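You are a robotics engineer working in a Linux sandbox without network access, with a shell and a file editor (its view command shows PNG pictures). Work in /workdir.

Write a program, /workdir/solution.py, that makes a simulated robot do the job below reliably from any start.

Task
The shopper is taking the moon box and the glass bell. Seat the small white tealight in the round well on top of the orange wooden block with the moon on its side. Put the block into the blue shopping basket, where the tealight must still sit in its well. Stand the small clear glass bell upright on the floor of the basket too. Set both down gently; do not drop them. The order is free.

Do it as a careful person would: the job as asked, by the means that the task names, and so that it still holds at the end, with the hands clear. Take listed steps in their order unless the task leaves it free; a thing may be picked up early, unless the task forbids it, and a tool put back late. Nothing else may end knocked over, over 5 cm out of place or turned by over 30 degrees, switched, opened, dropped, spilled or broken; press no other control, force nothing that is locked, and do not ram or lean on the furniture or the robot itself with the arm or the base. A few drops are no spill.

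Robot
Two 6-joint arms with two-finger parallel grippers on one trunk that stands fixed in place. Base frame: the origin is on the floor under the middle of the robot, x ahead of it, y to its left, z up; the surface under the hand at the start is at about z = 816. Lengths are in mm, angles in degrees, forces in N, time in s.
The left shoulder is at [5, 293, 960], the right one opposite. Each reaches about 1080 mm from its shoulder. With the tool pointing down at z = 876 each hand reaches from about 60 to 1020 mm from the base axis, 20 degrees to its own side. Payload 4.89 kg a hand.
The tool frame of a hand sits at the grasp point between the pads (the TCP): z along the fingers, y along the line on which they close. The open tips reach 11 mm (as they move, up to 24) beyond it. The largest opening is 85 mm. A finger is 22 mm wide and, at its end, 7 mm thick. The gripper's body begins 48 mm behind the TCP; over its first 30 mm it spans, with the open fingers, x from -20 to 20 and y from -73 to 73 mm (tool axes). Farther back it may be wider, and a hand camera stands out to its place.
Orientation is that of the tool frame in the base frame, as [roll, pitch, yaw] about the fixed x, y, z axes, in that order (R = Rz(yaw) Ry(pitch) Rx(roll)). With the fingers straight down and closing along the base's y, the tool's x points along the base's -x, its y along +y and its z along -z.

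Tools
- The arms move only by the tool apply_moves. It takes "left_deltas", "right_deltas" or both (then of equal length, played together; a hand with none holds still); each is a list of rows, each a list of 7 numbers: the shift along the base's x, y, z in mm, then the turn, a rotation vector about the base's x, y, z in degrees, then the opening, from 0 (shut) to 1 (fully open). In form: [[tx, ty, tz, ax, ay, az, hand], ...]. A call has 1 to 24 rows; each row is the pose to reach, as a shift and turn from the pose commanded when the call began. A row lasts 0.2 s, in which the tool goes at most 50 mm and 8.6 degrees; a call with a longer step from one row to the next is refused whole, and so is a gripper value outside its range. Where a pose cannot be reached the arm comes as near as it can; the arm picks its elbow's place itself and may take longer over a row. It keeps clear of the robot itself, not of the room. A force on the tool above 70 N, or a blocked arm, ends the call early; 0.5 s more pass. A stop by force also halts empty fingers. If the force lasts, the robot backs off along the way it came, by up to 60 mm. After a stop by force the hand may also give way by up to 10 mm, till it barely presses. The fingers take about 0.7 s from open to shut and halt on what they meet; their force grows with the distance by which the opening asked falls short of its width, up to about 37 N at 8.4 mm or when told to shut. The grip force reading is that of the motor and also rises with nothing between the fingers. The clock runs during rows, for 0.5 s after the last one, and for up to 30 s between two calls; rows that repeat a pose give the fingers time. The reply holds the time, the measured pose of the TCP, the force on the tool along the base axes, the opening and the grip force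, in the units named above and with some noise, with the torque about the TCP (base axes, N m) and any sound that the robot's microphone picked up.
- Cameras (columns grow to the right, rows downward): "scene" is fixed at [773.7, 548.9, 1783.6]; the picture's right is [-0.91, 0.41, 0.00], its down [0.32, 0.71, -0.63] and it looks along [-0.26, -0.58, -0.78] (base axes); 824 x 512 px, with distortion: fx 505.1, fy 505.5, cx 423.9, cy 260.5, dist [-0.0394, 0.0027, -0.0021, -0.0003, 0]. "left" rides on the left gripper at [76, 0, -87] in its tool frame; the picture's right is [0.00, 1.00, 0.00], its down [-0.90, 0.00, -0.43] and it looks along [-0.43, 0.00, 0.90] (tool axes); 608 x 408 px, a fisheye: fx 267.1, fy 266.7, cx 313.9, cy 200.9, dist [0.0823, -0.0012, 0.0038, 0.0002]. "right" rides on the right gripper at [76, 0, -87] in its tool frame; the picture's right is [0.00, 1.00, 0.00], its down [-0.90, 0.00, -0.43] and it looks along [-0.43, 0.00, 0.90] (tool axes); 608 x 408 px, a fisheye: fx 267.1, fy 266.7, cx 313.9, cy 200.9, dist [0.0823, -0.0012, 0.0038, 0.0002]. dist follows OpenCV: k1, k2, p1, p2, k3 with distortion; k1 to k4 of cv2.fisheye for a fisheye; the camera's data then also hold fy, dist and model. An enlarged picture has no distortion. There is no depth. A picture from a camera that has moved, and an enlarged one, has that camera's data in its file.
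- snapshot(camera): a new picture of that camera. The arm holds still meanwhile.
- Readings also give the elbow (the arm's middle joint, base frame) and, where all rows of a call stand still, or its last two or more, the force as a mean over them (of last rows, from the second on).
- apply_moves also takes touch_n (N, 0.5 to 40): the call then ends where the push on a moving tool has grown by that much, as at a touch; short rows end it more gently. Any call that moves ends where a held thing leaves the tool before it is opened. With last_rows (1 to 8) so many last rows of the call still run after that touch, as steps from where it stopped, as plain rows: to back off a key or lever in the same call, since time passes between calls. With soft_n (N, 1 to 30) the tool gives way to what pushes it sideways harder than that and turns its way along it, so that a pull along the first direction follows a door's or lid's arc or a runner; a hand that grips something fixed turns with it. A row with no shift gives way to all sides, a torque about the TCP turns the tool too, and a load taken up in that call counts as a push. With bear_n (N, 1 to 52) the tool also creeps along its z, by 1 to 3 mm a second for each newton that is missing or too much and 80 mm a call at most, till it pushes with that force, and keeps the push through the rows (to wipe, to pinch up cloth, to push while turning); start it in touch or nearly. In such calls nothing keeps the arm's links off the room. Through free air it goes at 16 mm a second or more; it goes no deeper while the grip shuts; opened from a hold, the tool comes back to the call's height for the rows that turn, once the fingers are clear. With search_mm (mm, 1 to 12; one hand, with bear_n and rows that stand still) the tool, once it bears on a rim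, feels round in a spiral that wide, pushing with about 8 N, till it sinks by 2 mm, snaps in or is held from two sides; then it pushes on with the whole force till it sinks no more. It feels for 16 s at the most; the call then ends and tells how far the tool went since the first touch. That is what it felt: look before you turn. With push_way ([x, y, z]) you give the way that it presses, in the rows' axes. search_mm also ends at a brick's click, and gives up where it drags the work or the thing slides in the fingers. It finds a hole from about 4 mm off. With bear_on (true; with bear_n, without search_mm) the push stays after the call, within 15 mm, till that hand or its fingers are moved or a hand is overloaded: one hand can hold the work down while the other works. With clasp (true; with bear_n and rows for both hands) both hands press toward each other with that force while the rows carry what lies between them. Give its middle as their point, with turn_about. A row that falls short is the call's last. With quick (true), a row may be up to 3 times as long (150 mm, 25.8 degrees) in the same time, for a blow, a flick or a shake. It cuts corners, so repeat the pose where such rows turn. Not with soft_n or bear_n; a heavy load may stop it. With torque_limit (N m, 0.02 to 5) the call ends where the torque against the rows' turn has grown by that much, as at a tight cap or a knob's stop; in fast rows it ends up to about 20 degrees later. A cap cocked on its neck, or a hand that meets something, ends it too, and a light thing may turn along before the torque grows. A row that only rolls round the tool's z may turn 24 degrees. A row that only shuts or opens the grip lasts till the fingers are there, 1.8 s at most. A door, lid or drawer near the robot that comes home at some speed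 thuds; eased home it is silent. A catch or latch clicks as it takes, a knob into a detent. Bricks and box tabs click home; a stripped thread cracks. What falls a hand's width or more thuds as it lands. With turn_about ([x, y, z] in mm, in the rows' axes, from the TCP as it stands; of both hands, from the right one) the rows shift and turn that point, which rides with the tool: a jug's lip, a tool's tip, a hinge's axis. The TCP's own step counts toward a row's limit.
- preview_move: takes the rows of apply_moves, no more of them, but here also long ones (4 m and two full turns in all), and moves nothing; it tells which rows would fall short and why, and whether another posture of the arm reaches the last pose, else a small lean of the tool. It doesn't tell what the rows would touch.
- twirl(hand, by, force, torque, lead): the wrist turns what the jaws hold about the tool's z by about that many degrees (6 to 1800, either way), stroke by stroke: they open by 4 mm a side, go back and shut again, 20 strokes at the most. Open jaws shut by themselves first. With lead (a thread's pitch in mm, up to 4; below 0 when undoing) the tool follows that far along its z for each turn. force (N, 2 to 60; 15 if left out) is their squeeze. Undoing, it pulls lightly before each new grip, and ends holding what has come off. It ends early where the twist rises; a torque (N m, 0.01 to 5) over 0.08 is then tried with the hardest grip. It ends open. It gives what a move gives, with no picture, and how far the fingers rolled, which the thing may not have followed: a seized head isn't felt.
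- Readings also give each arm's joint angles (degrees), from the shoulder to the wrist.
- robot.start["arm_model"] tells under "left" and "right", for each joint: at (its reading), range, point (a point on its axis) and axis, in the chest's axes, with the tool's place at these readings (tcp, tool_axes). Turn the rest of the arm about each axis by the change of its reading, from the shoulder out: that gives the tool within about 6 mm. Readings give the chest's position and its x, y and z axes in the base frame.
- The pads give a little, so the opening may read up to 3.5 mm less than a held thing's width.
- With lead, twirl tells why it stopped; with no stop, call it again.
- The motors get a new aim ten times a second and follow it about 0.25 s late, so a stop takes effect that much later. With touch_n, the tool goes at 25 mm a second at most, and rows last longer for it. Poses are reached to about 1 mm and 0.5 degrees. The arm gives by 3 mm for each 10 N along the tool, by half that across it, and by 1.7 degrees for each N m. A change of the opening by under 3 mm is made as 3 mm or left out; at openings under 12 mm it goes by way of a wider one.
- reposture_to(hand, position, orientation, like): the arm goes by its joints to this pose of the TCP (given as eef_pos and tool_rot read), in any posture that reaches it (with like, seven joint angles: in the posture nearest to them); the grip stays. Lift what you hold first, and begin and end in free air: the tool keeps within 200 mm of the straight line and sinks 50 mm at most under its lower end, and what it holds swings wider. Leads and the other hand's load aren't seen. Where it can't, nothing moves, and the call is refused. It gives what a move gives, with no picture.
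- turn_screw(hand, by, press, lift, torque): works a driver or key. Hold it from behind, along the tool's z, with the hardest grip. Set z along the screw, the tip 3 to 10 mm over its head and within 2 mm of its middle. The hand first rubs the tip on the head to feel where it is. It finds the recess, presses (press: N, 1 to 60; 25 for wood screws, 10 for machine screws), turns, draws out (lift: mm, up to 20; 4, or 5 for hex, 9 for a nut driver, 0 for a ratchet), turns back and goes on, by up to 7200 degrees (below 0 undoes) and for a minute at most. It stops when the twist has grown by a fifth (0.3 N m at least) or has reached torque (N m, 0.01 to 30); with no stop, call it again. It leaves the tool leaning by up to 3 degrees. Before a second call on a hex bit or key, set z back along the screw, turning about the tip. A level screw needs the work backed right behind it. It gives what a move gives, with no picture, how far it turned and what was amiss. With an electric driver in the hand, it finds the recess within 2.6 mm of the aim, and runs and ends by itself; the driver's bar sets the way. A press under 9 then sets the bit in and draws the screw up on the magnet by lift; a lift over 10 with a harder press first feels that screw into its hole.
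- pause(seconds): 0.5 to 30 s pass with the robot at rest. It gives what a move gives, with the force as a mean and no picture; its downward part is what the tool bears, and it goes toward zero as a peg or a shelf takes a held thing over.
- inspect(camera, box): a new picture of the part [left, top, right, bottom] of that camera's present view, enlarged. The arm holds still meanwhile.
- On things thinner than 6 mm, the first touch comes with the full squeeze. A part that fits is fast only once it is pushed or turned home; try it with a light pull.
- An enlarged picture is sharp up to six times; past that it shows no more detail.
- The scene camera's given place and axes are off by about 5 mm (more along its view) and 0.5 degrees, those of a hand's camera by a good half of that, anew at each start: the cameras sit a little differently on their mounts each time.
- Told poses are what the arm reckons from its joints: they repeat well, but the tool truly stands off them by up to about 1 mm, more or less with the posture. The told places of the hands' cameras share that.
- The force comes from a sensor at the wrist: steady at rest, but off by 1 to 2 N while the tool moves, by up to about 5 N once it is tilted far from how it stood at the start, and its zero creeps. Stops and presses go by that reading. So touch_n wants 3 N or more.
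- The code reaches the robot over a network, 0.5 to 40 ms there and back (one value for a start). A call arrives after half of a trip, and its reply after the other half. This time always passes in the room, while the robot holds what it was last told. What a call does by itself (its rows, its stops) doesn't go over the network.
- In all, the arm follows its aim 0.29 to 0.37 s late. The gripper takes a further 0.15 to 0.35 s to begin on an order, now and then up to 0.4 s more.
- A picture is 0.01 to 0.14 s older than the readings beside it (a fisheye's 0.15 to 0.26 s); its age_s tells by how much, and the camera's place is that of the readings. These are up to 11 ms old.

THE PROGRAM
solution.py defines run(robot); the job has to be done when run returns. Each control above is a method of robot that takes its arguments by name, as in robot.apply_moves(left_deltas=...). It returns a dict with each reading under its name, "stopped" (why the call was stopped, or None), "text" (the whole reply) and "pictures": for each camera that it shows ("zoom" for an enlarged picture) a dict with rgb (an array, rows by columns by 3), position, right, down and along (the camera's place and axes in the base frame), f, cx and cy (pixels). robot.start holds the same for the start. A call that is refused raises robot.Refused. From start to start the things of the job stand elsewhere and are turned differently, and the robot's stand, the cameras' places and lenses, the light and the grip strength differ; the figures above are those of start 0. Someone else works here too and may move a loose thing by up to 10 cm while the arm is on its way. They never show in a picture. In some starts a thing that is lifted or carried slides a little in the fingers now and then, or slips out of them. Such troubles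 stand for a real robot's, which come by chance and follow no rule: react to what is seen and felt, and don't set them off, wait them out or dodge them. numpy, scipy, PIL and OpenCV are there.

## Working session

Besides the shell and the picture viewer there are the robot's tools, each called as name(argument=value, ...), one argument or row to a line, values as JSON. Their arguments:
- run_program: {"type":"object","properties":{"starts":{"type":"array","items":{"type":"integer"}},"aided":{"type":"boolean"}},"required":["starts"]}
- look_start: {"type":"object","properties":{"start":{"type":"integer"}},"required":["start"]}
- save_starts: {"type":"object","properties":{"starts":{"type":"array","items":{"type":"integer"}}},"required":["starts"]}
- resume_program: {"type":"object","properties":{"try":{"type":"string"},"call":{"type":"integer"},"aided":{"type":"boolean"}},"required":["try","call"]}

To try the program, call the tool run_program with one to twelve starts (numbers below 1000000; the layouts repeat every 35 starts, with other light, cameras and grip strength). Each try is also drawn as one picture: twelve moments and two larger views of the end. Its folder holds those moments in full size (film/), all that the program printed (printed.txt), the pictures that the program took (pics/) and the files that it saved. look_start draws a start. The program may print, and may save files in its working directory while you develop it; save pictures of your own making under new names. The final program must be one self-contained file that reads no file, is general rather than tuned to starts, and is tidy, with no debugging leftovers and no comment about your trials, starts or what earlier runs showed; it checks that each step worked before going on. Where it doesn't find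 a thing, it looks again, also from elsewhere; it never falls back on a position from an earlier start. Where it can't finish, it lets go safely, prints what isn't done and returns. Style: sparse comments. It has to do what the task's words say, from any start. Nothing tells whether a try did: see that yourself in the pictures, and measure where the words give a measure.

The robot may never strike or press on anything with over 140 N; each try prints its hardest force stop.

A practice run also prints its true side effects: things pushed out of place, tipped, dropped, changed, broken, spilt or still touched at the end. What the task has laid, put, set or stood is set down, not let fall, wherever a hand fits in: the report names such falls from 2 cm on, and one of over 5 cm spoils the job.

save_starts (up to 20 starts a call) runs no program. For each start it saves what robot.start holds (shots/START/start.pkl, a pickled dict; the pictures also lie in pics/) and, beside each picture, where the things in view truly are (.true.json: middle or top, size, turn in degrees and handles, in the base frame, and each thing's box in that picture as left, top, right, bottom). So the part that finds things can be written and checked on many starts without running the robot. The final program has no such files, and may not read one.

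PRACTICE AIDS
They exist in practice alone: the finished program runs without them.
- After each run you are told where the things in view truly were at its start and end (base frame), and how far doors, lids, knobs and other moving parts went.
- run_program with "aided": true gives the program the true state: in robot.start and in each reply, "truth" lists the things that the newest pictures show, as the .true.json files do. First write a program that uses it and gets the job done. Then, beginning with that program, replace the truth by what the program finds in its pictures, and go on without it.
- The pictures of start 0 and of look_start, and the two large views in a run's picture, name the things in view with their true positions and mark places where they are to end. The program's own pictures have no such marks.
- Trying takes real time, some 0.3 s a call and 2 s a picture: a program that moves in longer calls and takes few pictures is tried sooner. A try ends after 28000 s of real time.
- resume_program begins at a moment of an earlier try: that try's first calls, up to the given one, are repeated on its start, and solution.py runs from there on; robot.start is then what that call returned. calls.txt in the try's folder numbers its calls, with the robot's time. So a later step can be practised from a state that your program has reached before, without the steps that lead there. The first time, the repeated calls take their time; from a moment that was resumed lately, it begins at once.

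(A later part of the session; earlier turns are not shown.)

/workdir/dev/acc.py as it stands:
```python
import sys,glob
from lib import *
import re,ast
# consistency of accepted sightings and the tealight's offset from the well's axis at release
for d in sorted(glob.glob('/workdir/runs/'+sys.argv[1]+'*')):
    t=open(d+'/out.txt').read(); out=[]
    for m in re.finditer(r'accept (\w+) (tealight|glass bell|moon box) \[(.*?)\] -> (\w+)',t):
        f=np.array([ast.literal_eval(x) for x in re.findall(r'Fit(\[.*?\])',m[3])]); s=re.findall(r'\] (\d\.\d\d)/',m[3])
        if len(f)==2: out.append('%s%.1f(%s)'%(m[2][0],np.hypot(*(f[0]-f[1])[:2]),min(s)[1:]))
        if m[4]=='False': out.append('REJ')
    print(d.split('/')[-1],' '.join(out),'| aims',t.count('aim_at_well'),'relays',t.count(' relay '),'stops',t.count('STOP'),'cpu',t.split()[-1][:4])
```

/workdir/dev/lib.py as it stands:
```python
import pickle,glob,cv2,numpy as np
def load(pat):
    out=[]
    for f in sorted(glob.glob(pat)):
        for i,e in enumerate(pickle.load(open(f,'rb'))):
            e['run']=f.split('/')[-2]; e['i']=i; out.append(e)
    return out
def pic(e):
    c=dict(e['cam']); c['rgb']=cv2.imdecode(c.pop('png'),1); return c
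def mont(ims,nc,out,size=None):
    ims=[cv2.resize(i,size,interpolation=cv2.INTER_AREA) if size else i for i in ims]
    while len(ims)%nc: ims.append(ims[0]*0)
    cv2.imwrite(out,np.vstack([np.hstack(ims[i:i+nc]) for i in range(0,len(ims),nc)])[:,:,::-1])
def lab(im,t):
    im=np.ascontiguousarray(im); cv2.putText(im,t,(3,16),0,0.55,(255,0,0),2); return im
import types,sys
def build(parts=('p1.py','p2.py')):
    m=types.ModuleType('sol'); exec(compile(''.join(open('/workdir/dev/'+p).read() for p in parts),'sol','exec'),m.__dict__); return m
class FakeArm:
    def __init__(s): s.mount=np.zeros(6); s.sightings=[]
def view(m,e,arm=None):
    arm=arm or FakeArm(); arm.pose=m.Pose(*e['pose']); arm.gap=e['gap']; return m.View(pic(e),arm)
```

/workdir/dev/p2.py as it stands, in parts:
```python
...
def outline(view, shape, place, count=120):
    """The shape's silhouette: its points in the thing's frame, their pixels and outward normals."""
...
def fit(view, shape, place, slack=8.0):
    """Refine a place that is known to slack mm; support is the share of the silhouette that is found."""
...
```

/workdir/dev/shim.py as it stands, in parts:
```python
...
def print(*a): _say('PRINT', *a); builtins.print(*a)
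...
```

run_program(
  starts=[10519,10522,14409,14417,18308,18319,23713,23706,28324,28345],
  aided=true,
)

```text
start 10519: the program ran to its end; ended at 264 s after 129 calls; force stops 0; side effects: none; picture: runs/014_start10519/film.png
truly, at the start (base frame, mm): tealight middle [886.0, 439.0, 824.0], turned -91.0 degrees; moon box candle well top [751.0, 156.0, 864.0], turned 167.0 degrees; moon box middle [751.0, 156.0, 855.0], turned 172.0 degrees; shopping basket middle [723.0, -298.0, 931.0], turned -45.0 degrees; glass bell middle [606.0, -35.0, 852.0], turned -149.0 degrees; basket top [723.0, -298.0, 820.0], turned -45.0 degrees; shopping basket left handle middle [609.0, -183.0, 1050.0], turned to 90.0 degrees (shut 90.0, open -12.0)
truly, at the end (base frame, mm): tealight middle [770.0, -366.0, 876.0], turned -143.0 degrees; moon box candle well top [770.0, -365.0, 868.0], turned 130.0 degrees; moon box middle [770.0, -365.0, 859.0], turned 135.0 degrees; shopping basket middle [723.0, -298.0, 931.0], turned -45.0 degrees; glass bell middle [673.0, -248.0, 856.0], turned 67.0 degrees; basket top [723.0, -298.0, 820.0], turned -45.0 degrees; shopping basket left handle middle [609.0, -183.0, 1050.0], turned to 90.0 degrees (shut 90.0, open -12.0)
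truly, parts that move: shopping basket left handle turns from 90 (shut) to -12 (open) degrees: 90 at the start, 90 to 90 on the way, 90 at the end; shopping basket right handle turns from 90 (shut) to -12 (open) degrees: 90 at the start, 90 to 90 on the way, 90 at the end; cash box catch turns from 0 (shut) to 90 (open) degrees: 0 at the start, 0 to 0 on the way, 0 at the end; cash box lid turns from 0 (shut) to 100 (open) degrees: -0 at the start, -0 to -0 on the way, -0 at the end; cloth drawer slides from 0 (shut) to 340 (open) mm: 0 at the start, 0 to 0 on the way, 0 at the end; ink pad lid turns from 0 (shut) to 180 (open) degrees: 180 at the start, 180 to 180 on the way, 180 at the end; spray bottle trigger turns from 0 (shut) to 20 (open) degrees: -0 at the start, -0 to -0 on the way, -0 at the end; kitchen scale tare button slides from 0 (shut) to 2 (open) mm: -0 at the start, -0 to -0 on the way, -0 at the end
Done.

start 10522: the program ran to its end; ended at 290 s after 141 calls; force stops 0; side effects: none; picture: runs/014_start10522/film.png
truly, at the start (base frame, mm): tealight middle [946.0, 409.0, 824.0], turned 171.0 degrees; moon box candle well top [791.0, 243.0, 864.0], turned -33.0 degrees; moon box middle [791.0, 243.0, 855.0], turned -28.0 degrees; shopping basket middle [742.0, -270.0, 931.0], turned -58.0 degrees; glass bell middle [530.0, -74.0, 852.0], turned 50.0 degrees; basket top [742.0, -270.0, 820.0], turned -58.0 degrees; shopping basket left handle middle [659.0, -132.0, 1050.0], turned to 90.0 degrees (shut 90.0, open -12.0); shopping basket right handle middle [828.0, -408.0, 1050.0], turned to 90.0 degrees (shut 90.0, open -12.0)
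truly, at the end (base frame, mm): tealight middle [774.0, -345.0, 876.0], turned 149.0 degrees; moon box middle [774.0, -345.0, 859.0], turned -58.0 degrees; shopping basket middle [742.0, -270.0, 931.0], turned -59.0 degrees; glass bell middle [709.0, -209.0, 856.0], turned -137.0 degrees
truly, parts that move: shopping basket left handle turns from 90 (shut) to -12 (open) degrees: 90 at the start, 90 to 90 on the way, 90 at the end; shopping basket right handle turns from 90 (shut) to -12 (open) degrees: 90 at the start, 90 to 90 on the way, 90 at the end; cash box catch turns from 0 (shut) to 90 (open) degrees: 0 at the start, 0 to 0 on the way, 0 at the end; cash box lid turns from 0 (shut) to 100 (open) degrees: -0 at the start, -0 to -0 on the way, -0 at the end; cloth drawer slides from 0 (shut) to 340 (open) mm: 0 at the start, 0 to 0 on the way, 0 at the end; ink pad lid turns from 0 (shut) to 180 (open) degrees: 180 at the start, 180 to 180 on the way, 180 at the end; kitchen scale tare button slides from 0 (shut) to 2 (open) mm: -0 at the start, -0 to -0 on the way, -0 at the end; spray bottle trigger turns from 0 (shut) to 20 (open) degrees: -0 at the start, -0 to -0 on the way, -0 at the end
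Done.

start 14409: the program ran to its end; ended at 210 s after 104 calls; force stops 0; side effects: none; picture: runs/014_start14409/film.png
truly, at the start (base frame, mm): tealight middle [634.0, 160.0, 824.0], turned -162.0 degrees; moon box candle well top [615.0, 38.0, 864.0], turned 14.0 degrees; moon box middle [615.0, 38.0, 855.0], turned 19.0 degrees; shopping basket middle [723.0, -369.0, 931.0], turned -45.0 degrees; glass bell middle [429.0, -262.0, 852.0], turned 30.0 degrees; basket top [723.0, -369.0, 820.0], turned -45.0 degrees; shopping basket left handle middle [609.0, -254.0, 1050.0], turned to 90.0 degrees (shut 90.0, open -12.0)
truly, at the end (base frame, mm): tealight middle [765.0, -436.0, 876.0], turned -129.0 degrees; moon box candle well top [766.0, -435.0, 868.0], turned 40.0 degrees; moon box middle [766.0, -435.0, 859.0], turned 45.0 degrees; shopping basket middle [723.0, -369.0, 931.0], turned -45.0 degrees; glass bell middle [661.0, -328.0, 856.0], turned 40.0 degrees; basket top [723.0, -369.0, 820.0], turned -45.0 degrees; shopping basket left handle middle [609.0, -254.0, 1050.0], turned to 90.0 degrees (shut 90.0, open -12.0)
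truly, parts that move: shopping basket left handle turns from 90 (shut) to -12 (open) degrees: 90 at the start, 90 to 90 on the way, 90 at the end; shopping basket right handle turns from 90 (shut) to -12 (open) degrees: 90 at the start, 90 to 90 on the way, 90 at the end; cash box catch turns from 0 (shut) to 90 (open) degrees: 0 at the start, 0 to 0 on the way, 0 at the end; cash box lid turns from 0 (shut) to 100 (open) degrees: -0 at the start, -0 to -0 on the way, -0 at the end; cloth drawer slides from 0 (shut) to 340 (open) mm: 0 at the start, 0 to 0 on the way, 0 at the end; spray bottle trigger turns from 0 (shut) to 20 (open) degrees: -0 at the start, -0 to -0 on the way, -0 at the end
Done.

start 14417: the program ran to its end; ended at 223 s after 102 calls; force stops 0; side effects: none; picture: runs/014_start14417/film.png
truly, at the start (base frame, mm): tealight middle [509.0, 183.0, 824.0], turned -40.0 degrees; moon box candle well top [559.0, -52.0, 864.0], turned 142.0 degrees; moon box middle [559.0, -52.0, 855.0], turned 147.0 degrees; shopping basket middle [837.0, -184.0, 931.0], turned 90.0 degrees; glass bell middle [431.0, -131.0, 852.0], turned -146.0 degrees; basket top [837.0, -184.0, 820.0], turned 90.0 degrees; cash box catch middle [569.0, 108.0, 854.0], turned to 0.0 degrees (shut 0.0, open 90.0)
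truly, at the end (base frame, mm): tealight middle [833.0, -258.0, 876.0], turned -6.0 degrees; moon box candle well top [833.0, -258.0, 868.0], turned 175.0 degrees; moon box middle [833.0, -258.0, 859.0], turned -180.0 degrees; shopping basket middle [837.0, -184.0, 931.0], turned 90.0 degrees; glass bell middle [817.0, -108.0, 856.0], turned -106.0 degrees; crow figurine middle [420.0, 371.0, 861.0], turned -90.0 degrees
truly, parts that move: cash box catch turns from 0 (shut) to 90 (open) degrees: 0 at the start, 0 to 0 on the way, 0 at the end; shopping basket left handle turns from 90 (shut) to -12 (open) degrees: 90 at the start, 90 to 90 on the way, 90 at the end; shopping basket right handle turns from 90 (shut) to -12 (open) degrees: 90 at the start, 90 to 90 on the way, 90 at the end; spray bottle trigger turns from 0 (shut) to 20 (open) degrees: -0 at the start, -0 to -0 on the way, -0 at the end; cash box lid turns from 0 (shut) to 100 (open) degrees: -0 at the start, -0 to -0 on the way, -0 at the end; ink pad lid turns from 0 (shut) to 180 (open) degrees: 180 at the start, 180 to 180 on the way, 180 at the end
Done.

start 18308: the program ran to its end; ended at 260 s after 128 calls; force stops 0; side effects: none; picture: runs/014_start18308/film.png
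truly, at the start (base frame, mm): tealight middle [946.0, 306.0, 824.0], turned 153.0 degrees; moon box candle well top [841.0, 180.0, 864.0], turned 38.0 degrees; moon box middle [841.0, 180.0, 855.0], turned 43.0 degrees; shopping basket middle [631.0, -283.0, 931.0], turned -43.0 degrees; glass bell middle [451.0, 13.0, 852.0], turned 107.0 degrees; basket top [631.0, -283.0, 820.0], turned -43.0 degrees; shopping basket left handle middle [514.0, -171.0, 1050.0], turned to 90.0 degrees (shut 90.0, open -12.0); shopping basket right handle middle [750.0, -393.0, 1050.0], turned to 90.0 degrees (shut 90.0, open -12.0)
truly, at the end (base frame, mm): tealight middle [678.0, -344.0, 876.0], turned 156.0 degrees; moon box candle well top [679.0, -344.0, 868.0], turned 42.0 degrees; moon box middle [679.0, -344.0, 859.0], turned 47.0 degrees; shopping basket middle [631.0, -283.0, 931.0], turned -43.0 degrees; glass bell middle [569.0, -243.0, 856.0], turned 59.0 degrees; basket top [631.0, -283.0, 820.0], turned -43.0 degrees; shopping basket left handle middle [514.0, -171.0, 1050.0], turned to 90.0 degrees (shut 90.0, open -12.0)
truly, parts that move: shopping basket left handle turns from 90 (shut) to -12 (open) degrees: 90 at the start, 90 to 90 on the way, 90 at the end; shopping basket right handle turns from 90 (shut) to -12 (open) degrees: 90 at the start, 90 to 90 on the way, 90 at the end; cash box catch turns from 0 (shut) to 90 (open) degrees: 0 at the start, 0 to 0 on the way, 0 at the end; cash box lid turns from 0 (shut) to 100 (open) degrees: -0 at the start, -0 to -0 on the way, -0 at the end; cloth drawer slides from 0 (shut) to 340 (open) mm: 0 at the start, 0 to 0 on the way, 0 at the end; ink pad lid turns from 0 (shut) to 180 (open) degrees: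 180 at the start, 180 to 180 on the way, 180 at the end; kitchen scale tare button slides from 0 (shut) to 2 (open) mm: -0 at the start, -0 to -0 on the way, -0 at the end; spray bottle trigger turns from 0 (shut) to 20 (open) degrees: -0 at the start, -0 to -0 on the way, -0 at the end
Done.

start 18319: the program ran to its end; ended at 268 s after 131 calls; force stops 0; side effects: none; picture: runs/014_start18319/film.png
truly, at the start (base frame, mm): tealight middle [952.0, 299.0, 824.0], turned -167.0 degrees; moon box candle well top [839.0, 196.0, 864.0], turned 144.0 degrees; moon box middle [839.0, 196.0, 855.0], turned 149.0 degrees; shopping basket middle [760.0, -397.0, 931.0], turned 46.0 degrees; glass bell middle [666.0, 99.0, 852.0], turned 58.0 degrees; basket top [760.0, -397.0, 820.0], turned 46.0 degrees
truly, at the end (base frame, mm): tealight middle [813.0, -347.0, 876.0], turned -73.0 degrees; moon box candle well top [814.0, -347.0, 868.0], turned -139.0 degrees; moon box middle [814.0, -347.0, 859.0], turned -134.0 degrees; shopping basket middle [760.0, -397.0, 931.0], turned 46.0 degrees; glass bell middle [709.0, -454.0, 856.0], turned 58.0 degrees; basket top [760.0, -397.0, 820.0], turned 46.0 degrees; shopping basket left handle middle [646.0, -512.0, 1050.0], turned to 90.0 degrees (shut 90.0, open -12.0)
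truly, parts that move: shopping basket left handle turns from 90 (shut) to -12 (open) degrees: 90 at the start, 90 to 90 on the way, 90 at the end; shopping basket right handle turns from 90 (shut) to -12 (open) degrees: 90 at the start, 90 to 90 on the way, 90 at the end; cash box catch turns from 0 (shut) to 90 (open) degrees: 0 at the start, 0 to 0 on the way, 0 at the end; cash box lid turns from 0 (shut) to 100 (open) degrees: -0 at the start, -0 to -0 on the way, -0 at the end; cloth drawer slides from 0 (shut) to 340 (open) mm: 0 at the start, 0 to 0 on the way, 0 at the end; ink pad lid turns from 0 (shut) to 180 (open) degrees: 180 at the start, 180 to 180 on the way, 180 at the end; kitchen scale tare button slides from 0 (shut) to 2 (open) mm: -0 at the start, -0 to -0 on the way, -0 at the end; spray bottle trigger turns from 0 (shut) to 20 (open) degrees: -0 at the start, -0 to -0 on the way, -0 at the end
Done.

start 23713: the program ran to its end; ended at 229 s after 115 calls; force stops 0; side effects: none; picture: runs/014_start23713/film.png
truly, at the start (base frame, mm): tealight middle [952.0, 429.0, 824.0], turned 125.0 degrees; moon box candle well top [740.0, 164.0, 864.0], turned -173.0 degrees; moon box middle [740.0, 164.0, 855.0], turned -168.0 degrees; shopping basket middle [752.0, -300.0, 931.0], turned 147.0 degrees; glass bell middle [552.0, 36.0, 852.0], turned 122.0 degrees; basket top [752.0, -300.0, 820.0], turned 147.0 degrees; shopping basket right handle middle [615.0, -214.0, 1050.0], turned to 90.0 degrees (shut 90.0, open -12.0)
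truly, at the end (base frame, mm): tealight middle [695.0, -262.0, 876.0], turned 153.0 degrees; moon box candle well top [693.0, -263.0, 868.0], turned -128.0 degrees; moon box middle [693.0, -263.0, 859.0], turned -123.0 degrees; shopping basket middle [752.0, -300.0, 931.0], turned 147.0 degrees; glass bell middle [812.0, -357.0, 856.0], turned 88.0 degrees; shopping basket right handle middle [615.0, -214.0, 1050.0], turned to 90.0 degrees (shut 90.0, open -12.0)
truly, parts that move: shopping basket right handle turns from 90 (shut) to -12 (open) degrees: 90 at the start, 90 to 90 on the way, 90 at the end; shopping basket left handle turns from 90 (shut) to -12 (open) degrees: 90 at the start, 90 to 90 on the way, 90 at the end; cash box catch turns from 0 (shut) to 90 (open) degrees: 0 at the start, 0 to 0 on the way, 0 at the end; cash box lid turns from 0 (shut) to 100 (open) degrees: -0 at the start, -0 to -0 on the way, -0 at the end; cloth drawer slides from 0 (shut) to 340 (open) mm: 0 at the start, 0 to 0 on the way, 0 at the end; ink pad lid turns from 0 (shut) to 180 (open) degrees: 180 at the start, 180 to 180 on the way, 180 at the end; spray bottle trigger turns from 0 (shut) to 20 (open) degrees: -0 at the start, -0 to -0 on the way, -0 at the end
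Done.

start 23706: the program ran to its end; ended at 1111 s after 475 calls; force stops 0; side effects: none; picture: runs/014_start23706/film.png
truly, at the start (base frame, mm): tealight middle [913.0, 426.0, 824.0], turned -128.0 degrees; moon box candle well top [750.0, 183.0, 864.0], turned 96.0 degrees; moon box middle [750.0, 183.0, 855.0], turned 101.0 degrees; shopping basket middle [737.0, -305.0, 931.0], turned 156.0 degrees; glass bell middle [551.0, 77.0, 852.0], turned -161.0 degrees; basket top [737.0, -305.0, 820.0], turned 156.0 degrees; shopping basket right handle middle [588.0, -242.0, 1050.0], turned to 90.0 degrees (shut 90.0, open -12.0)
truly, at the end (base frame, mm): tealight middle [666.0, -295.0, 876.0], turned -121.0 degrees; moon box candle well top [666.0, -295.0, 868.0], turned 152.0 degrees; moon box middle [666.0, -295.0, 859.0], turned 157.0 degrees; shopping basket middle [737.0, -305.0, 931.0], turned 156.0 degrees; glass bell middle [802.0, -355.0, 856.0], turned 169.0 degrees; basket top [737.0, -305.0, 820.0], turned 156.0 degrees; shopping basket right handle middle [588.0, -242.0, 1050.0], turned to 90.0 degrees (shut 90.0, open -12.0)
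truly, parts that move: shopping basket right handle turns from 90 (shut) to -12 (open) degrees: 90 at the start, 90 to 90 on the way, 90 at the end; shopping basket left handle turns from 90 (shut) to -12 (open) degrees: 90 at the start, 90 to 90 on the way, 90 at the end; cash box catch turns from 0 (shut) to 90 (open) degrees: 0 at the start, 0 to 0 on the way, 0 at the end; cash box lid turns from 0 (shut) to 100 (open) degrees: -0 at the start, -0 to -0 on the way, -0 at the end; cloth drawer slides from 0 (shut) to 340 (open) mm: 0 at the start, 0 to 0 on the way, 0 at the end; ink pad lid turns from 0 (shut) to 180 (open) degrees: 180 at the start, 180 to 180 on the way, 180 at the end
Done.

start 28324: the program ran to its end; ended at 218 s after 110 calls; force stops 0; side effects: none; picture: runs/014_start28324/film.png
truly, at the start (base frame, mm): tealight middle [798.0, 476.0, 824.0], turned 124.0 degrees; moon box candle well top [620.0, 186.0, 864.0], turned 39.0 degrees; moon box middle [620.0, 186.0, 855.0], turned 44.0 degrees; shopping basket middle [723.0, -228.0, 931.0], turned -45.0 degrees; glass bell middle [578.0, 275.0, 852.0], turned -129.0 degrees; basket top [723.0, -228.0, 820.0], turned -45.0 degrees; shopping basket left handle middle [609.0, -112.0, 1050.0], turned to 90.0 degrees (shut 90.0, open -12.0)
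truly, at the end (base frame, mm): tealight middle [770.0, -297.0, 876.0], turned 113.0 degrees; moon box candle well top [769.0, -296.0, 868.0], turned 40.0 degrees; moon box middle [769.0, -296.0, 859.0], turned 45.0 degrees; shopping basket middle [723.0, -228.0, 931.0], turned -45.0 degrees; glass bell middle [663.0, -190.0, 856.0], turned 173.0 degrees; basket top [723.0, -228.0, 820.0], turned -45.0 degrees
truly, parts that move: shopping basket left handle turns from 90 (shut) to -12 (open) degrees: 90 at the start, 90 to 90 on the way, 90 at the end; shopping basket right handle turns from 90 (shut) to -12 (open) degrees: 90 at the start, 90 to 90 on the way, 90 at the end; cash box catch turns from 0 (shut) to 90 (open) degrees: 0 at the start, 0 to 0 on the way, 0 at the end; cash box lid turns from 0 (shut) to 100 (open) degrees: -0 at the start, -0 to -0 on the way, -0 at the end; cloth drawer slides from 0 (shut) to 340 (open) mm: 0 at the start, 0 to 0 on the way, 0 at the end; ink pad lid turns from 0 (shut) to 180 (open) degrees: 180 at the start, 180 to 180 on the way, 180 at the end; spray bottle trigger turns from 0 (shut) to 20 (open) degrees: -0 at the start, -0 to -0 on the way, -0 at the end
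Done.

start 28345: the program ran to its end; ended at 216 s after 108 calls; force stops 0; side effects: none; picture: runs/014_start28345/film.png
truly, at the start (base frame, mm): tealight middle [790.0, 330.0, 824.0], turned 18.0 degrees; moon box candle well top [553.0, 157.0, 864.0], turned -141.0 degrees; moon box middle [553.0, 157.0, 855.0], turned -136.0 degrees; shopping basket middle [683.0, -315.0, 931.0], turned -46.0 degrees; glass bell middle [636.0, 220.0, 852.0], turned -27.0 degrees; basket top [683.0, -315.0, 820.0], turned -46.0 degrees; shopping basket left handle middle [571.0, -199.0, 1050.0], turned to 90.0 degrees (shut 90.0, open -12.0)
truly, at the end (base frame, mm): tealight middle [728.0, -382.0, 876.0], turned -2.0 degrees; moon box candle well top [729.0, -382.0, 868.0], turned -141.0 degrees; moon box middle [729.0, -382.0, 859.0], turned -136.0 degrees; shopping basket middle [683.0, -315.0, 931.0], turned -46.0 degrees; glass bell middle [624.0, -274.0, 856.0], turned -82.0 degrees; basket top [683.0, -315.0, 820.0], turned -46.0 degrees; shopping basket left handle middle [571.0, -199.0, 1050.0], turned to 90.0 degrees (shut 90.0, open -12.0)
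truly, parts that move: shopping basket left handle turns from 90 (shut) to -12 (open) degrees: 90 at the start, 90 to 90 on the way, 90 at the end; shopping basket right handle turns from 90 (shut) to -12 (open) degrees: 90 at the start, 90 to 90 on the way, 90 at the end; cash box catch turns from 0 (shut) to 90 (open) degrees: 0 at the start, 0 to 0 on the way, 0 at the end; cash box lid turns from 0 (shut) to 100 (open) degrees: -0 at the start, -0 to -0 on the way, -0 at the end; cloth drawer slides from 0 (shut) to 340 (open) mm: 0 at the start, 0 to 0 on the way, 0 at the end; ink pad lid turns from 0 (shut) to 180 (open) degrees: 180 at the start, 180 to 180 on the way, 180 at the end; spray bottle trigger turns from 0 (shut) to 20 (open) degrees: -0 at the start, -0 to -0 on the way, -0 at the end
Done.
```

```bash
cd /workdir/dev && python3 acc.py 014; grep -h CLEAR ../runs/014_*/out.txt | sed 's/.*CLEAR//' | sort -n | uniq -c | tr '\n' ' '; echo; grep -v " look " ../runs/014_start23706/out.txt | cut -c1-200 | head -120
```

```text
014_start10519 m0.4(.00) m0.6(.00) t0.2(.87) m0.1(.00) g2.0(.69) | aims 1 relays 1 stops 0 cpu 26.3
014_start10522 m0.4(.00) m0.5(.00) t1.2(.00) m0.4(.00) g1.9(.82) | aims 1 relays 1 stops 0 cpu 34.5
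014_start14409 t0.3(.00) m0.1(.93) g2.7(.80) | aims 1 relays 0 stops 0 cpu 28.7
014_start14417 t0.7(.90) m0.1(.00) g2.0(.89) | aims 1 relays 0 stops 0 cpu 34.6
014_start18308 m0.3(.75) m0.1(.00) t0.9(.00) m0.4(.00) g1.6(.82) | aims 1 relays 1 stops 0 cpu 32.6
014_start18319 m0.1(.00) m0.3(.00) t0.7(.97) m0.3(.00) g1.7(.85) | aims 1 relays 1 stops 0 cpu 25.4
014_start23706 m0.4(.00) m0.2(.00) t0.6(.00) m0.3(.00) REJ REJ REJ REJ REJ REJ REJ REJ REJ REJ REJ REJ REJ REJ REJ REJ REJ REJ REJ REJ REJ REJ REJ REJ REJ REJ REJ REJ REJ REJ REJ REJ REJ REJ REJ REJ REJ REJ REJ REJ REJ REJ REJ REJ REJ REJ REJ REJ REJ REJ REJ REJ REJ REJ REJ REJ REJ REJ REJ REJ REJ REJ REJ REJ REJ REJ REJ REJ REJ REJ REJ REJ REJ REJ REJ REJ REJ REJ REJ REJ REJ REJ REJ REJ REJ REJ g1.8(.88) | aims 1 relays 1 stops 0 cpu 98.1
014_start23713 t0.8(.00) m0.2(.00) g1.5(.91) | aims 1 relays 0 stops 0 cpu 30.9
014_start28324 t0.6(.00) m0.2(.00) g1.9(.94) | aims 1 relays 0 stops 0 cpu 28.1
014_start28345 t0.7(.00) m0.5(.00) g1.4(.88) | aims 1 relays 0 stops 0 cpu 24.7
      2  0       5  None       3  5       2  6       1  11       4  15       1  16       2  18       2  20       4  21       5  22       3  25       3  27       2  28       4  29       2  31       6  34       3  35       4  37       1  39       1  40       2  41       4  43       3  44       1  45       3  46       2  49       1  50       2  53       1  55       1  56       1  57       2  61       1  65       1  69       1  71       1  80       1  109       1  126       1  131       2  167       2  274       2  325       2  489       2  495 
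   3.4 fit_basket [view-1 view-1] -> [[739.4, -310.4, 157.1] 0.88] 
   7.6 fit_basket [view-1 view-1 view0] -> [[739.3, -311.1, -23.6] 0.89] 
  12.1 fit_basket [view-1] [739.3, -311.1, -23.6] -> [[727.3, -302.1, -21.3] 0.87] 
  19.4 candidates view-1 tealight [408.0, 132.3, 1359.1] 460 -> [Fit[154.0, 429.2, 0.0, 816.0] 0.43/1.00] 
  19.4 candidates view-1 tealight [491.8, -157.0, 1323.5] 460 -> [Fit[788.7, -46.6, 0.0, 816.0] 0.45/1.00 Fit[505.5, -511.1, 0.0, 816.0] 0.44/1.00] 
  19.4 candidates view1 tealight [744.4, 220.1, 1285.3] 460 -> [Fit[1166.4, 338.4, 0.0, 816.0] 0.48/1.00] 
  19.4 candidates view2 tealight [563.8, 29.6, 1286.3] 460 -> [Fit[530.9, -335.4, 0.0, 816.0] 0.48/1.00] 
  19.4 candidates view-1 moon box [408.0, 132.3, 1359.1] 460 -> [Fit[749.2, 180.3, 10.6, 816.0] 1.00/1.00 Fit[749.1, 180.3, 10.7, 816.0] 1.00/1.00 Fit[749.6, 180.0, 99.9, 816.0] 0.82/1.00] 
  19.4 candidates view-1 moon box [491.8, -157.0, 1323.5] 460 -> [] 
  19.4 candidates view1 moon box [744.4, 220.1, 1285.3] 460 -> [Fit[749.2, 180.6, 10.8, 816.0] 1.00/1.00 Fit[749.1, 180.6, 10.8, 816.0] 1.00/1.00 Fit[749.6, 182.6, 99.4, 816.0] 0.68/1.00] 
  19.4 candidates view2 moon box [563.8, 29.6, 1286.3] 460 -> [Fit[748.3, 182.4, 12.5, 816.0] 0.48/0.66 Fit[748.2, 182.3, 12.6, 816.0] 0.47/0.65 Fit[748.6, 182.0, 101.0, 816.0] 0.47/0.65] 
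  19.4 candidates view-1 glass bell [408.0, 132.3, 1359.1] 460 -> [Fit[547.5, 74.8, 0.0, 816.0] 0.97/1.00] 
  19.4 candidates view-1 glass bell [491.8, -157.0, 1323.5] 460 -> [Fit[549.7, 70.1, 0.0, 816.0] 1.00/1.00 Fit[850.0, -203.0, 0.0, 816.0] 0.54/1.00 Fit[825.9, -192.2, 0.0, 816.0] 0.53/1.00] 
  19.4 candidates view1 glass bell [744.4, 220.1, 1285.3] 460 -> [Fit[550.7, 75.7, 0.0, 816.0] 0.96/1.00 Fit[1051.9, 216.6, 0.0, 816.0] 0.52/1.00 Fit[926.9, 325.5, 0.0, 816.0] 0.41/1.00] 
  19.4 candidates view2 glass bell [563.8, 29.6, 1286.3] 460 -> [Fit[548.3, 73.4, 0.0, 816.0] 0.94/1.00 Fit[547.4, -390.6, 0.0, 816.0] 0.44/1.00] 
  35.9 sight left moon box [749.2, 180.3, 10.6, 816.0] 110.00 -> Fit[752.4, 180.9, 10.8, 816.0] 1.00/1.00 
  40.1 sight left moon box [752.4, 180.9, 10.8, 816.0] 0.00 -> Fit[748.4, 181.1, 10.9, 816.0] 1.00/1.00 
  44.3 sight left moon box [748.4, 181.1, 10.9, 816.0] -110.00 -> Fit[750.2, 184.5, 10.8, 816.0] 0.98/1.00 
  44.3 accept left moon box [Fit[752.4, 180.9, 10.8, 816.0] 1.00/1.00 Fit[748.4, 181.1, 10.9, 816.0] 1.00/1.00 Fit[750.2, 184.5, 10.8, 816.0] 0.98/1.00] -> True [1.3, 1.4, -1.3, -0.1, 0.1, 0.0][750.5,
  44.3 light_in_well view5 [750.5, 182.3, 10.8, 816.0] -> False 
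  44.3 best_pose left [750.5, 182.3, 876.0] 0.00 [10.8, 100.8, -169.2, -79.2] [0] 85.00 <scipy.spatial._ckdtree.cKDTree object at 0x7fc15a806340> -> Pose[750.5, 182.3, 876.0] -79 0 CLEAR 46
  44.3 plan_grip left moon box 0 -> Pose[750.5, 182.3, 876.0] -79 0 
  44.3 best_pose right [750.5, 182.3, 876.0] 0.00 [10.8, 100.8, 190.8, -79.2] [0 -4 4] 85.00 <scipy.spatial._ckdtree.cKDTree object at 0x7fc15a806340> -> None CLEAR None
  44.3 plan_grip right moon box 4 -> None 
  44.3 best_pose left [750.5, 182.3, 876.0] 0.00 [10.8, 100.8, -169.2, -79.2] [0 -4 4] 85.00 <scipy.spatial._ckdtree.cKDTree object at 0x7fc15a806340> -> Pose[750.5, 182.3, 876.0] -79 0 CLEAR 46
  44.3 plan_grip left moon box 36 -> Pose[750.5, 182.3, 876.0] -79 0 
  48.9 free_spot left moon box [left right] -> [684.0, 18.0, 816.0] 
  52.1 sight left moon box [750.5, 182.3, 10.8, 816.0] -0.45 -> Fit[750.7, 182.1, 10.9, 816.0] 1.00/1.00 
  56.1 sight left moon box [750.7, 182.1, 10.9, 816.0] 99.55 -> Fit[750.5, 182.4, 10.9, 816.0] 1.00/1.00 
  56.1 accept left moon box [Fit[750.7, 182.1, 10.9, 816.0] 1.00/1.00 Fit[750.5, 182.4, 10.9, 816.0] 1.00/1.00] -> True [1.3, 1.4, -1.3, -0.1, 0.1, 0.0][750.6, 182.2, 10.9, 816.0]
  56.1 best_pose left [750.6, 182.2, 876.0] 0.00 [10.9, 100.9, -169.1, -79.1] [0 -4 4] 85.00 <scipy.spatial._ckdtree.cKDTree object at 0x7fc15a806340> -> Pose[750.6, 182.2, 876.0] 101 0 CLEAR 39
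  56.1 plan_grip left moon box 36 -> Pose[750.6, 182.2, 876.0] 101 0 
  57.4 set_gap left 85.00 -> None 85.1
  59.0 still_there left moon box 0.45 -> Fit[750.5, 182.5, 10.9, 816.0] 1.00/1.00 
  63.2 feel left Pose[750.5, 182.5, 876.0] 101 0 5.00 -> False Pose[750.6, 182.5, 876.0] 101 -0
  63.2 still_there left moon box 0.45 -> Fit[750.0, 182.5, 10.9, 816.0] 0.46/0.46 
  63.2   truth moon box [751.0, 183.0, 855.0] 101.0 tilt 0 [750.7, 182.5, 876.1] [330.2, -449.6, 1279.4]
  65.5 set_gap left 0 -> None 79.9
  65.5   truth moon box [751.0, 183.0, 875.0] 101.0 tilt 0 [750.3, 182.6, 895.8] [330.3, -449.6, 1279.4]
  66.7 take left moon box 36 -> None 
  66.7   truth moon box [685.0, 18.0, 955.0] 83.0 tilt 1 [683.9, 17.8, 976.2] [330.3, -449.6, 1279.4]
  70.4   truth moon box [685.0, 19.0, 871.0] 83.0 tilt 0 [684.9, 17.9, 891.8] [330.3, -449.6, 1279.4]
  74.4 feel left Pose[684.0, 18.0, 892.1] 83 0 5.00 -> False Pose[684.9, 17.9, 891.8] 83 -0
  74.4   truth moon box [684.0, 19.0, 855.0] 83.0 tilt 0 [683.2, 18.4, 876.1] [330.3, -449.6, 1279.4]
  77.7 feel left Pose[684.0, 18.0, 868.1] 83 0 1.50 -> True Pose[683.2, 18.4, 876.1] 83 -0
  78.9 set_gap left 85.00 -> None 85.1
  80.6 set_down left Pose[684.0, 18.0, 876.1] 83 0 -> None 
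  81.9 sight left moon box [683.2, 18.4, -7.4, 816.0] 105.02 -> Fit[684.1, 18.1, -7.3, 816.0] 1.00/1.00 
  85.9 sight left moon box [684.1, 18.1, -7.3, 816.0] 5.02 -> Fit[684.3, 18.2, -7.3, 816.0] 1.00/1.00 
  85.9 accept left moon box [Fit[684.1, 18.1, -7.3, 816.0] 1.00/1.00 Fit[684.3, 18.2, -7.3, 816.0] 1.00/1.00] -> True [1.3, 1.4, -1.3, -0.1, 0.1, 0.0][684.2, 18.2, -7.3, 816.0]
  85.9 relay moon box [left right] -> None 
  89.2 candidates view13 tealight [743.3, 219.6, 1285.6] 460 -> [] 
  93.5 candidates view14 tealight [565.3, 29.5, 1286.4] 460 -> [Fit[533.5, -335.6, 0.0, 816.0] 0.46/1.00] 
 103.8 candidates view15 tealight [533.5, -335.6, 0.0, 816.0] 260 -> [Fit[546.0, -585.9, 0.0, 816.0] 0.43/1.00 Fit[407.7, -287.8, 0.0, 816.0] 0.41/1.00] 
 111.8 candidates view16 tealight [881.0, 496.3, 1236.2] 460 -> [Fit[913.7, 425.5, 0.0, 816.0] 1.00/1.00 Fit[1330.6, 238.5, 0.0, 816.0] 0.88/1.00 Fit[499.2, 351.7, 0.0, 816.0] 0.50/1.00] 
 115.5 candidates view17 tealight [913.7, 425.5, 0.0, 816.0] 260 -> [Fit[913.8, 425.3, 0.0, 816.0] 1.00/1.00] 
 118.2 sight left tealight [913.8, 425.3, 0.0, 816.0] -101.93 -> Fit[913.8, 425.1, 0.0, 816.0] 1.00/1.00 
 122.2 sight left tealight [913.8, 425.1, 0.0, 816.0] -1.93 -> Fit[913.3, 424.7, 0.0, 816.0] 1.00/1.00 
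 122.2 accept left tealight [Fit[913.8, 425.1, 0.0, 816.0] 1.00/1.00 Fit[913.3, 424.7, 0.0, 816.0] 1.00/1.00] -> True [1.3, 1.4, -1.3, -0.1, 0.1, 0.0][913.6, 424.9, 0.0, 816.0]
 122.2 best_pose left [913.6, 424.9, 819.0] 21.40 [-140.6, -125.6, -110.6, -95.6, -80.6, -65.6, -50.6, -35.6, -20.6, -5.6, 9.4, 24.4, 39.4, 54.4, 69.4, 84.4, 99.4, 114.4, 129.4, 144.4, 159.4] [0 -4 4]
 122.2 plan_grip left tealight 4 -> Pose[913.6, 424.9, 840.4] 39 0 
 122.2 best_pose left [913.6, 424.9, 819.0] 21.40 [-140.6, -125.6, -110.6, -95.6, -80.6, -65.6, -50.6, -35.6, -20.6, -5.6, 9.4, 24.4, 39.4, 54.4, 69.4, 84.4, 99.4, 114.4, 129.4, 144.4, 159.4] [0 -4 4]
 122.2 plan_grip left tealight 4 -> Pose[913.6, 424.9, 840.4] 39 0 
 124.5 set_gap left 54.00 -> None 54.4
 127.0 still_there left tealight 0.28 -> Fit[913.4, 424.4, 0.0, 816.0] 0.86/1.00 
 131.6 feel left Pose[913.6, 424.9, 826.4] 39 0 3.00 -> True Pose[914.3, 424.9, 836.8] 39 0
 134.1 still_there left tealight 0.28 -> Fit[913.5, 424.5, 0.0, 816.0] 0.71/0.99 
 135.7 set_gap left 0 -> None 37.6
 135.7   truth tealight [913.0, 425.0, 845.0] -129.0 tilt 0 [913.6, 424.6, 871.2] [330.0, -449.9, 1280.4]
 136.9 take left tealight 4 -> None 
 136.9   truth tealight [684.0, 20.0, 987.0] -161.0 tilt 0 [684.0, 19.2, 1013.6] [330.0, -449.9, 1280.4]
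 142.4 candidates view22 moon box [684.2, 18.2, -7.3, 816.0] 250 -> [Fit[684.1, 18.2, -7.2, 816.0] 0.70/0.70 Fit[684.1, 18.2, -7.2, 816.0] 0.69/0.69 Fit[684.1, 18.2, 82.8, 816.0] 0.69/0.69] 
 142.4 best_pose left [684.1, 18.2, 894.0] 23.43 [-172.4, -157.4, -142.4, -127.4, -112.4, -97.4, -82.4, -67.4, -52.4, -37.4, -22.4, -7.4, 7.6, 22.6, 37.6, 52.6, 67.6, 82.6, 97.6, 112.6, 127.6] [0] 46.
 142.4 plan_seating left -> -22.38 
 142.4   truth tealight [685.0, 19.0, 938.0] 170.0 tilt 0 [684.6, 18.0, 964.6] [330.1, -449.9, 1280.4]
 144.7 still_there left moon box -> Fit[684.5, 18.1, -7.3, 816.0] 0.59/0.59 
 144.7 aim_at_well left -> Pose[684.5, 18.1, 928.7] -22 0 
 144.7   truth tealight [685.0, 19.0, 910.0] 169.0 tilt 0 [684.6, 17.8, 936.6] [330.0, -449.9, 1280.4]
 145.8   truth tealight [685.0, 19.0, 891.0] 169.0 tilt 0 [684.5, 18.0, 917.3] [330.0, -449.9, 1280.4]
 149.7 feel left Pose[684.5, 18.1, 910.7] -22 0 1.50 -> True Pose[684.5, 18.0, 917.3] -23 -0
 149.7 still_there left moon box 0.30 -> Fit[684.3, 18.2, -7.4, 816.0] 0.62/0.62 
 149.7 lower_into_well left -> None 
 149.7   truth tealight [685.0, 19.0, 872.0] 165.0 tilt 0 [684.5, 18.0, 917.3] [330.0, -449.9, 1280.4]
 150.9 set_gap left 46 -> None 46.4
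 153.6 set_gap left 85.00 -> None 85.1
 155.0 sight left moon box [684.5, 18.1, -7.3, 816.0] -0.41 -> Fit[684.3, 18.2, -7.3, 816.0] 1.00/1.00 
 158.9 sight left moon box [684.3, 18.2, -7.3, 816.0] 99.59 -> Fit[684.0, 18.2, -7.4, 816.0] 1.00/1.00 
 158.9 accept left moon box [Fit[684.3, 18.2, -7.3, 816.0] 1.00/1.00 Fit[684.0, 18.2, -7.4, 816.0] 1.00/1.00] -> True [1.3, 1.4, -1.3, -0.1, 0.1, 0.0][684.2, 18.2, -7.4, 816.0]
 158.9 light_in_well view26 [684.2, 18.2, -7.4, 816.0] -> True 
 171.2 sight right moon box [684.2, 18.2, -7.4, 816.0] 110.00 -> Fit[688.6, 22.8, -7.4, 816.0] 0.88/1.00 
 175.4 sight right moon box [688.6, 22.8, -7.4, 816.0] 0.00 -> Fit[685.9, 15.2, -7.4, 816.0] 1.00/1.00 
 179.7 sight right moon box [685.9, 15.2, -7.4, 816.0] -110.00 -> Fit[679.9, 19.9, -7.4, 816.0] 1.00/1.00 
 179.7 accept right moon box [Fit[688.6, 22.8, -7.4, 816.0] 0.88/1.00 Fit[685.9, 15.2, -7.4, 816.0] 1.00/1.00 Fit[679.9, 19.9, -7.4, 816.0] 1.00/1.00] -> False [0.0, 0.0, 0.0, 0.0, 0.0, 0.0][684.2, 18
 187.7 candidates view30 moon box [679.9, 19.9, -7.4, 816.0] 170 -> [Fit[685.4, 26.1, -7.2, 816.0] 0.75/1.00 Fit[685.5, 26.1, 82.8, 816.0] 0.75/1.00] 
 187.7 sight right moon box [679.9, 19.9, -7.4, 816.0] 110.00 -> Fit[685.4, 26.1, -7.2, 816.0] 0.76/1.00 
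 187.7 accept right moon box [Fit[685.9, 15.2, -7.4, 816.0] 1.00/1.00 Fit[679.9, 19.9, -7.4, 816.0] 1.00/1.00 Fit[685.4, 26.1, -7.2, 816.0] 0.76/1.00] -> False [0.0, 0.0, 0.0, 0.0, 0.0, 0.0][684.2, 18
 192.6 sight right moon box [685.4, 26.1, -7.2, 816.0] 0.00 -> Fit[686.0, 15.6, -7.4, 816.0] 1.00/1.00 
 192.6 accept right moon box [Fit[679.9, 19.9, -7.4, 816.0] 1.00/1.00 Fit[685.4, 26.1, -7.2, 816.0] 0.76/1.00 Fit[686.0, 15.6, -7.4, 816.0] 1.00/1.00] -> False [0.0, 0.0, 0.0, 0.0, 0.0, 0.0][684.2, 18
 196.9 sight right moon box [686.0, 15.6, -7.4, 816.0] -110.00 -> Fit[679.6, 20.1, -7.4, 816.0] 1.00/1.00 
 196.9 accept right moon box [Fit[685.4, 26.1, -7.2, 816.0] 0.76/1.00 Fit[686.0, 15.6, -7.4, 816.0] 1.00/1.00 Fit[679.6, 20.1, -7.4, 816.0] 1.00/1.00] -> False [0.0, 0.0, 0.0, 0.0, 0.0, 0.0][684.2, 18
 205.0 candidates view33 moon box [679.6, 20.1, -7.4, 816.0] 170 -> [Fit[685.9, 26.0, -7.1, 816.0] 0.76/1.00 Fit[685.9, 26.0, 82.9, 816.0] 0.75/1.00] 
 205.0 sight right moon box [679.6, 20.1, -7.4, 816.0] 110.00 -> Fit[685.8, 26.0, -7.1, 816.0] 0.78/1.00 
 205.0 accept right moon box [Fit[686.0, 15.6, -7.4, 816.0] 1.00/1.00 Fit[679.6, 20.1, -7.4, 816.0] 1.00/1.00 Fit[685.8, 26.0, -7.1, 816.0] 0.78/1.00] -> False [0.0, 0.0, 0.0, 0.0, 0.0, 0.0][684.2, 18
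 217.3 candidates view34 moon box [684.2, 18.2, -7.4, 816.0] 260 -> [Fit[684.0, 18.8, -7.3, 816.0] 1.00/1.00 Fit[684.0, 18.8, -7.3, 816.0] 1.00/1.00 Fit[684.0, 18.8, 82.7, 816.0] 1.00/1.00] 
 229.3 candidates view35 moon box [684.0, 18.8, -7.3, 816.0] 170 -> [Fit[685.7, 25.6, -7.0, 816.0] 0.69/1.00 Fit[685.7, 25.6, 83.0, 816.0] 0.68/1.00] 
 229.3 sight right moon box [684.0, 18.8, -7.3, 816.0] 110.00 -> Fit[685.7, 25.6, -7.0, 816.0] 0.69/1.00 
 233.9 sight right moon box [685.7, 25.6, -7.0, 816.0] 0.00 -> Fit[686.3, 15.4, -7.3, 816.0] 1.00/1.00 
 238.1 sight right moon box [686.3, 15.4, -7.3, 816.0] -110.00 -> Fit[679.6, 20.1, -7.4, 816.0] 1.00/1.00 
 238.1 accept right moon box [Fit[685.7, 25.6, -7.0, 816.0] 0.69/1.00 Fit[686.3, 15.4, -7.3, 816.0] 1.00/1.00 Fit[679.6, 20.1, -7.4, 816.0] 1.00/1.00] -> False [0.0, 0.0, 0.0, 0.0, 0.0, 0.0][684.2, 18
 246.1 candidates view38 moon box [679.6, 20.1, -7.4, 816.0] 170 -> [Fit[685.5, 26.0, 82.9, 816.0] 0.71/1.00 Fit[685.6, 26.0, -7.2, 816.0] 0.69/1.00] 
 246.1 sight right moon box [679.6, 20.1, -7.4, 816.0] 110.00 -> Fit[685.4, 26.0, -7.1, 816.0] 0.71/1.00 
 246.1 accept right moon box [Fit[686.3, 15.4, -7.3, 816.0] 1.00/1.00 Fit[679.6, 20.1, -7.4, 816.0] 1.00/1.00 Fit[685.4, 26.0, -7.1, 816.0] 0.71/1.00] -> False [0.0, 0.0, 0.0, 0.0, 0.0, 0.0][684.2, 18
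 250.8 sight right moon box [685.4, 26.0, -7.1, 816.0] 0.00 -> Fit[686.0, 15.5, -7.3, 816.0] 1.00/1.00 
 250.8 accept right moon box [Fit[679.6, 20.1, -7.4, 816.0] 1.00/1.00 Fit[685.4, 26.0, -7.1, 816.0] 0.71/1.00 Fit[686.0, 15.5, -7.3, 816.0] 1.00/1.00] -> False [0.0, 0.0, 0.0, 0.0, 0.0, 0.0][684.2, 18
 255.3 sight right moon box [686.0, 15.5, -7.3, 816.0] -110.00 -> Fit[679.7, 19.7, -7.4, 816.0] 1.00/1.00 
 255.3 accept right moon box [Fit[685.4, 26.0, -7.1, 816.0] 0.71/1.00 Fit[686.0, 15.5, -7.3, 816.0] 1.00/1.00 Fit[679.7, 19.7, -7.4, 816.0] 1.00/1.00] -> False [0.0, 0.0, 0.0, 0.0, 0.0, 0.0][684.2, 18
 263.4 candidates view41 moon box [679.7, 19.7, -7.4, 816.0] 170 -> [Fit[685.6, 25.9, -7.1, 816.0] 0.78/1.00 Fit[685.7, 25.9, 82.9, 816.0] 0.78/1.00] 
 263.4 sight right moon box [679.7, 19.7, -7.4, 816.0] 110.00 -> Fit[685.6, 25.9, -7.1, 816.0] 0.79/1.00 
 263.4 accept right moon box [Fit[686.0, 15.5, -7.3, 816.0] 1.00/1.00 Fit[679.7, 19.7, -7.4, 816.0] 1.00/1.00 Fit[685.6, 25.9, -7.1, 816.0] 0.79/1.00] -> False [0.0, 0.0, 0.0, 0.0, 0.0, 0.0][684.2, 18
 265.1 candidates view42 moon box [684.0, 18.8, -7.3, 816.0] 170 -> [Fit[685.2, 26.5, -7.1, 816.0] 0.65/1.00 Fit[685.2, 26.5, 83.0, 816.0] 0.65/1.00] 
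```

```bash
cd /workdir/dev && cat lib.py; grep "accept right" ../runs/014_start23706/out.txt | tail -4 | cut -c1-330; grep PRINT ../runs/014_start23706/out.txt; grep "look right" ../runs/014_start23706/out.txt | head -8; sed -n 1,40p t_well.py
```

```text
import pickle,glob,cv2,numpy as np
def load(pat):
    out=[]
    for f in sorted(glob.glob(pat)):
        for i,e in enumerate(pickle.load(open(f,'rb'))):
            e['run']=f.split('/')[-2]; e['i']=i; out.append(e)
    return out
def pic(e):
    c=dict(e['cam']); c['rgb']=cv2.imdecode(c.pop('png'),1); return c
def mont(ims,nc,out,size=None):
    ims=[cv2.resize(i,size,interpolation=cv2.INTER_AREA) if size else i for i in ims]
    while len(ims)%nc: ims.append(ims[0]*0)
    cv2.imwrite(out,np.vstack([np.hstack(ims[i:i+nc]) for i in range(0,len(ims),nc)])[:,:,::-1])
def lab(im,t):
    im=np.ascontiguousarray(im); cv2.putText(im,t,(3,16),0,0.55,(255,0,0),2); return im
import types,sys
def build(parts=('p1.py','p2.py')):
    m=types.ModuleType('sol'); exec(compile(''.join(open('/workdir/dev/'+p).read() for p in parts),'sol','exec'),m.__dict__); return m
class FakeArm:
    def __init__(s): s.mount=np.zeros(6); s.sightings=[]
def view(m,e,arm=None):
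    arm=arm or FakeArm(); arm.pose=m.Pose(*e['pose']); arm.gap=e['gap']; return m.View(pic(e),arm)
 962.0 accept right moon box [Fit[686.3, 15.4, -7.4, 816.0] 1.00/1.00 Fit[679.8, 19.8, -7.5, 816.0] 1.00/1.00 Fit[685.4, 25.5, -7.2, 816.0] 0.79/1.00] -> False [0.0, 0.0, 0.0, 0.0, 0.0, 0.0][684.2, 18.2, -7.4, 816.0]
 995.1 accept right moon box [Fit[685.9, 26.0, -7.3, 816.0] 0.66/1.00 Fit[686.1, 15.3, -7.4, 816.0] 1.00/1.00 Fit[679.7, 19.8, -7.4, 816.0] 1.00/1.00] -> False [0.0, 0.0, 0.0, 0.0, 0.0, 0.0][684.2, 18.2, -7.4, 816.0]
1003.1 accept right moon box [Fit[686.1, 15.3, -7.4, 816.0] 1.00/1.00 Fit[679.7, 19.8, -7.4, 816.0] 1.00/1.00 Fit[688.4, 23.0, -7.6, 816.0] 0.78/1.00] -> True [4.4, 0.1, -0.3, -0.1, 0.1, 0.0][684.5, 19.9, -7.6, 816.0]
1058.7 accept right glass bell [Fit[552.2, 76.7, 0.0, 816.0] 0.98/1.00 Fit[550.4, 76.5, 0.0, 816.0] 0.88/1.00] -> True [4.4, 0.1, -0.3, -0.1, 0.1, 0.0][551.3, 76.6, 0.0, 816.0]
1111.0 PRINT Done.
   7.6 look right 0 Pose[686.1, -314.4, 1329.8] 0 -0
 103.8 look right 15 Pose[533.4, -335.1, 1125.7] 30 -0
 171.2 look right 27 Pose[683.7, 17.6, 963.0] 135 -0
 175.4 look right 28 Pose[689.5, 23.3, 963.4] 25 0
 179.7 look right 29 Pose[685.2, 14.9, 963.2] -85 0
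 187.7 look right 30 Pose[679.8, 19.5, 963.5] 135 -0
 192.6 look right 31 Pose[685.5, 26.8, 962.7] 26 0
 196.9 look right 32 Pose[685.9, 15.5, 962.6] -86 0
from lib import *
m=build(); rows=[]
for e in load('/workdir/runs/01[0-3]*/log.pkl')+load('/workdir/runs/009*/log.pkl'):
    T=e['truth']
    if 'moon box' not in T or e['load'] or e['gap']<84: continue
    b=T['moon box']['centre']; p=e['pose'][0]
    if np.hypot(p[0]-b[0],p[1]-b[1])>60 or not 955<p[2]<1100: continue
    l=T.get('tealight',{'centre':[0,0,0]})['centre']; inside=np.hypot(l[0]-b[0],l[1]-b[1])<8
    a=FakeArm(); a.mount=e['mount']; v=view(m,e,a)
    rgb,sh=v.plan(m.grid(b,b[2]-39+64,9,1.5))
    if sh.mean()<.8: rows.append((inside,b[2]>857,np.nan,e['run'],e['i'])); continue
    rows.append((inside,b[2]>857,np.percentile(m.saturation(rgb[sh]),75),e['run'],e['i']))
for key in ((False,False),(True,False),(True,True)):
    r=[x for x in rows if x[:2]==key]; v=np.array([x[2] for x in r])
    print(key,len(v),'hidden',np.isnan(v).sum(),np.round(np.nanpercentile(v,[0,2,50,98,100]),2))
```

```bash
cd /workdir/dev && cat > t_cal.py <<'E'
from lib import *
m=build(); L=load('/workdir/runs/014_start23706/log.pkl'); ims=[]
for i in (27,28,29,30):
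    e=L[i]; v=view(m,e); print(i,e['pose'],e['cam']['position'],e['cam'].get('age_s'))
    f=m.fit(v,m.BLOCK,(684.2,18.2,-7.4,816))
    im=v.rgb.astype(np.uint8).copy(); im=cv2.resize(im,None,fx=2,fy=2,interpolation=cv2.INTER_CUBIC)
    for p in m.outline(v,m.BLOCK,np.array((684.2,18.2,-7.4,816)))[1]: cv2.circle(im,tuple((p*2+.5).astype(int)),1,(0,255,0),-1)
    for p in f.edges.pixels: cv2.circle(im,tuple((p*2+.5).astype(int)),1,(255,0,255),-1)
    print(f.place,f.support); ims.append(lab(im,str(i)))
mont(ims,2,'/tmp/cal.png',(912,612))
E
python3 t_cal.py
```

```text
27 (array([683.7,  17.6, 963. ]), np.float64(134.59860371674975), -0.2000048739381032) [ 738.   -37.6 1049.5] 0.178
[688.58743844  22.77914415  -7.37033186 816.        ] 0.875
28 (array([689.5,  23.3, 963.4]), np.float64(25.299825466986196), 0.1000001523085939) [ 620.9   -9.7 1049.9] 0.179
[685.86184056  15.17482809  -7.39807622 816.        ] 1.0
29 (array([685.2,  14.9, 963.2]), np.float64(-85.29982546698619), 0.10000015230859391) [ 679.8   90.8 1050. ] 0.184
[679.90129327  19.93040525  -7.39750988 816.        ] 1.0
30 (array([679.8,  19.5, 963.5]), np.float64(135.2998254669862), -0.10000015230859391) [ 734.8  -34.4 1049.9] 0.165
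[685.45719726  26.07438675  -7.25819996 816.        ] 0.7416666666666667
```

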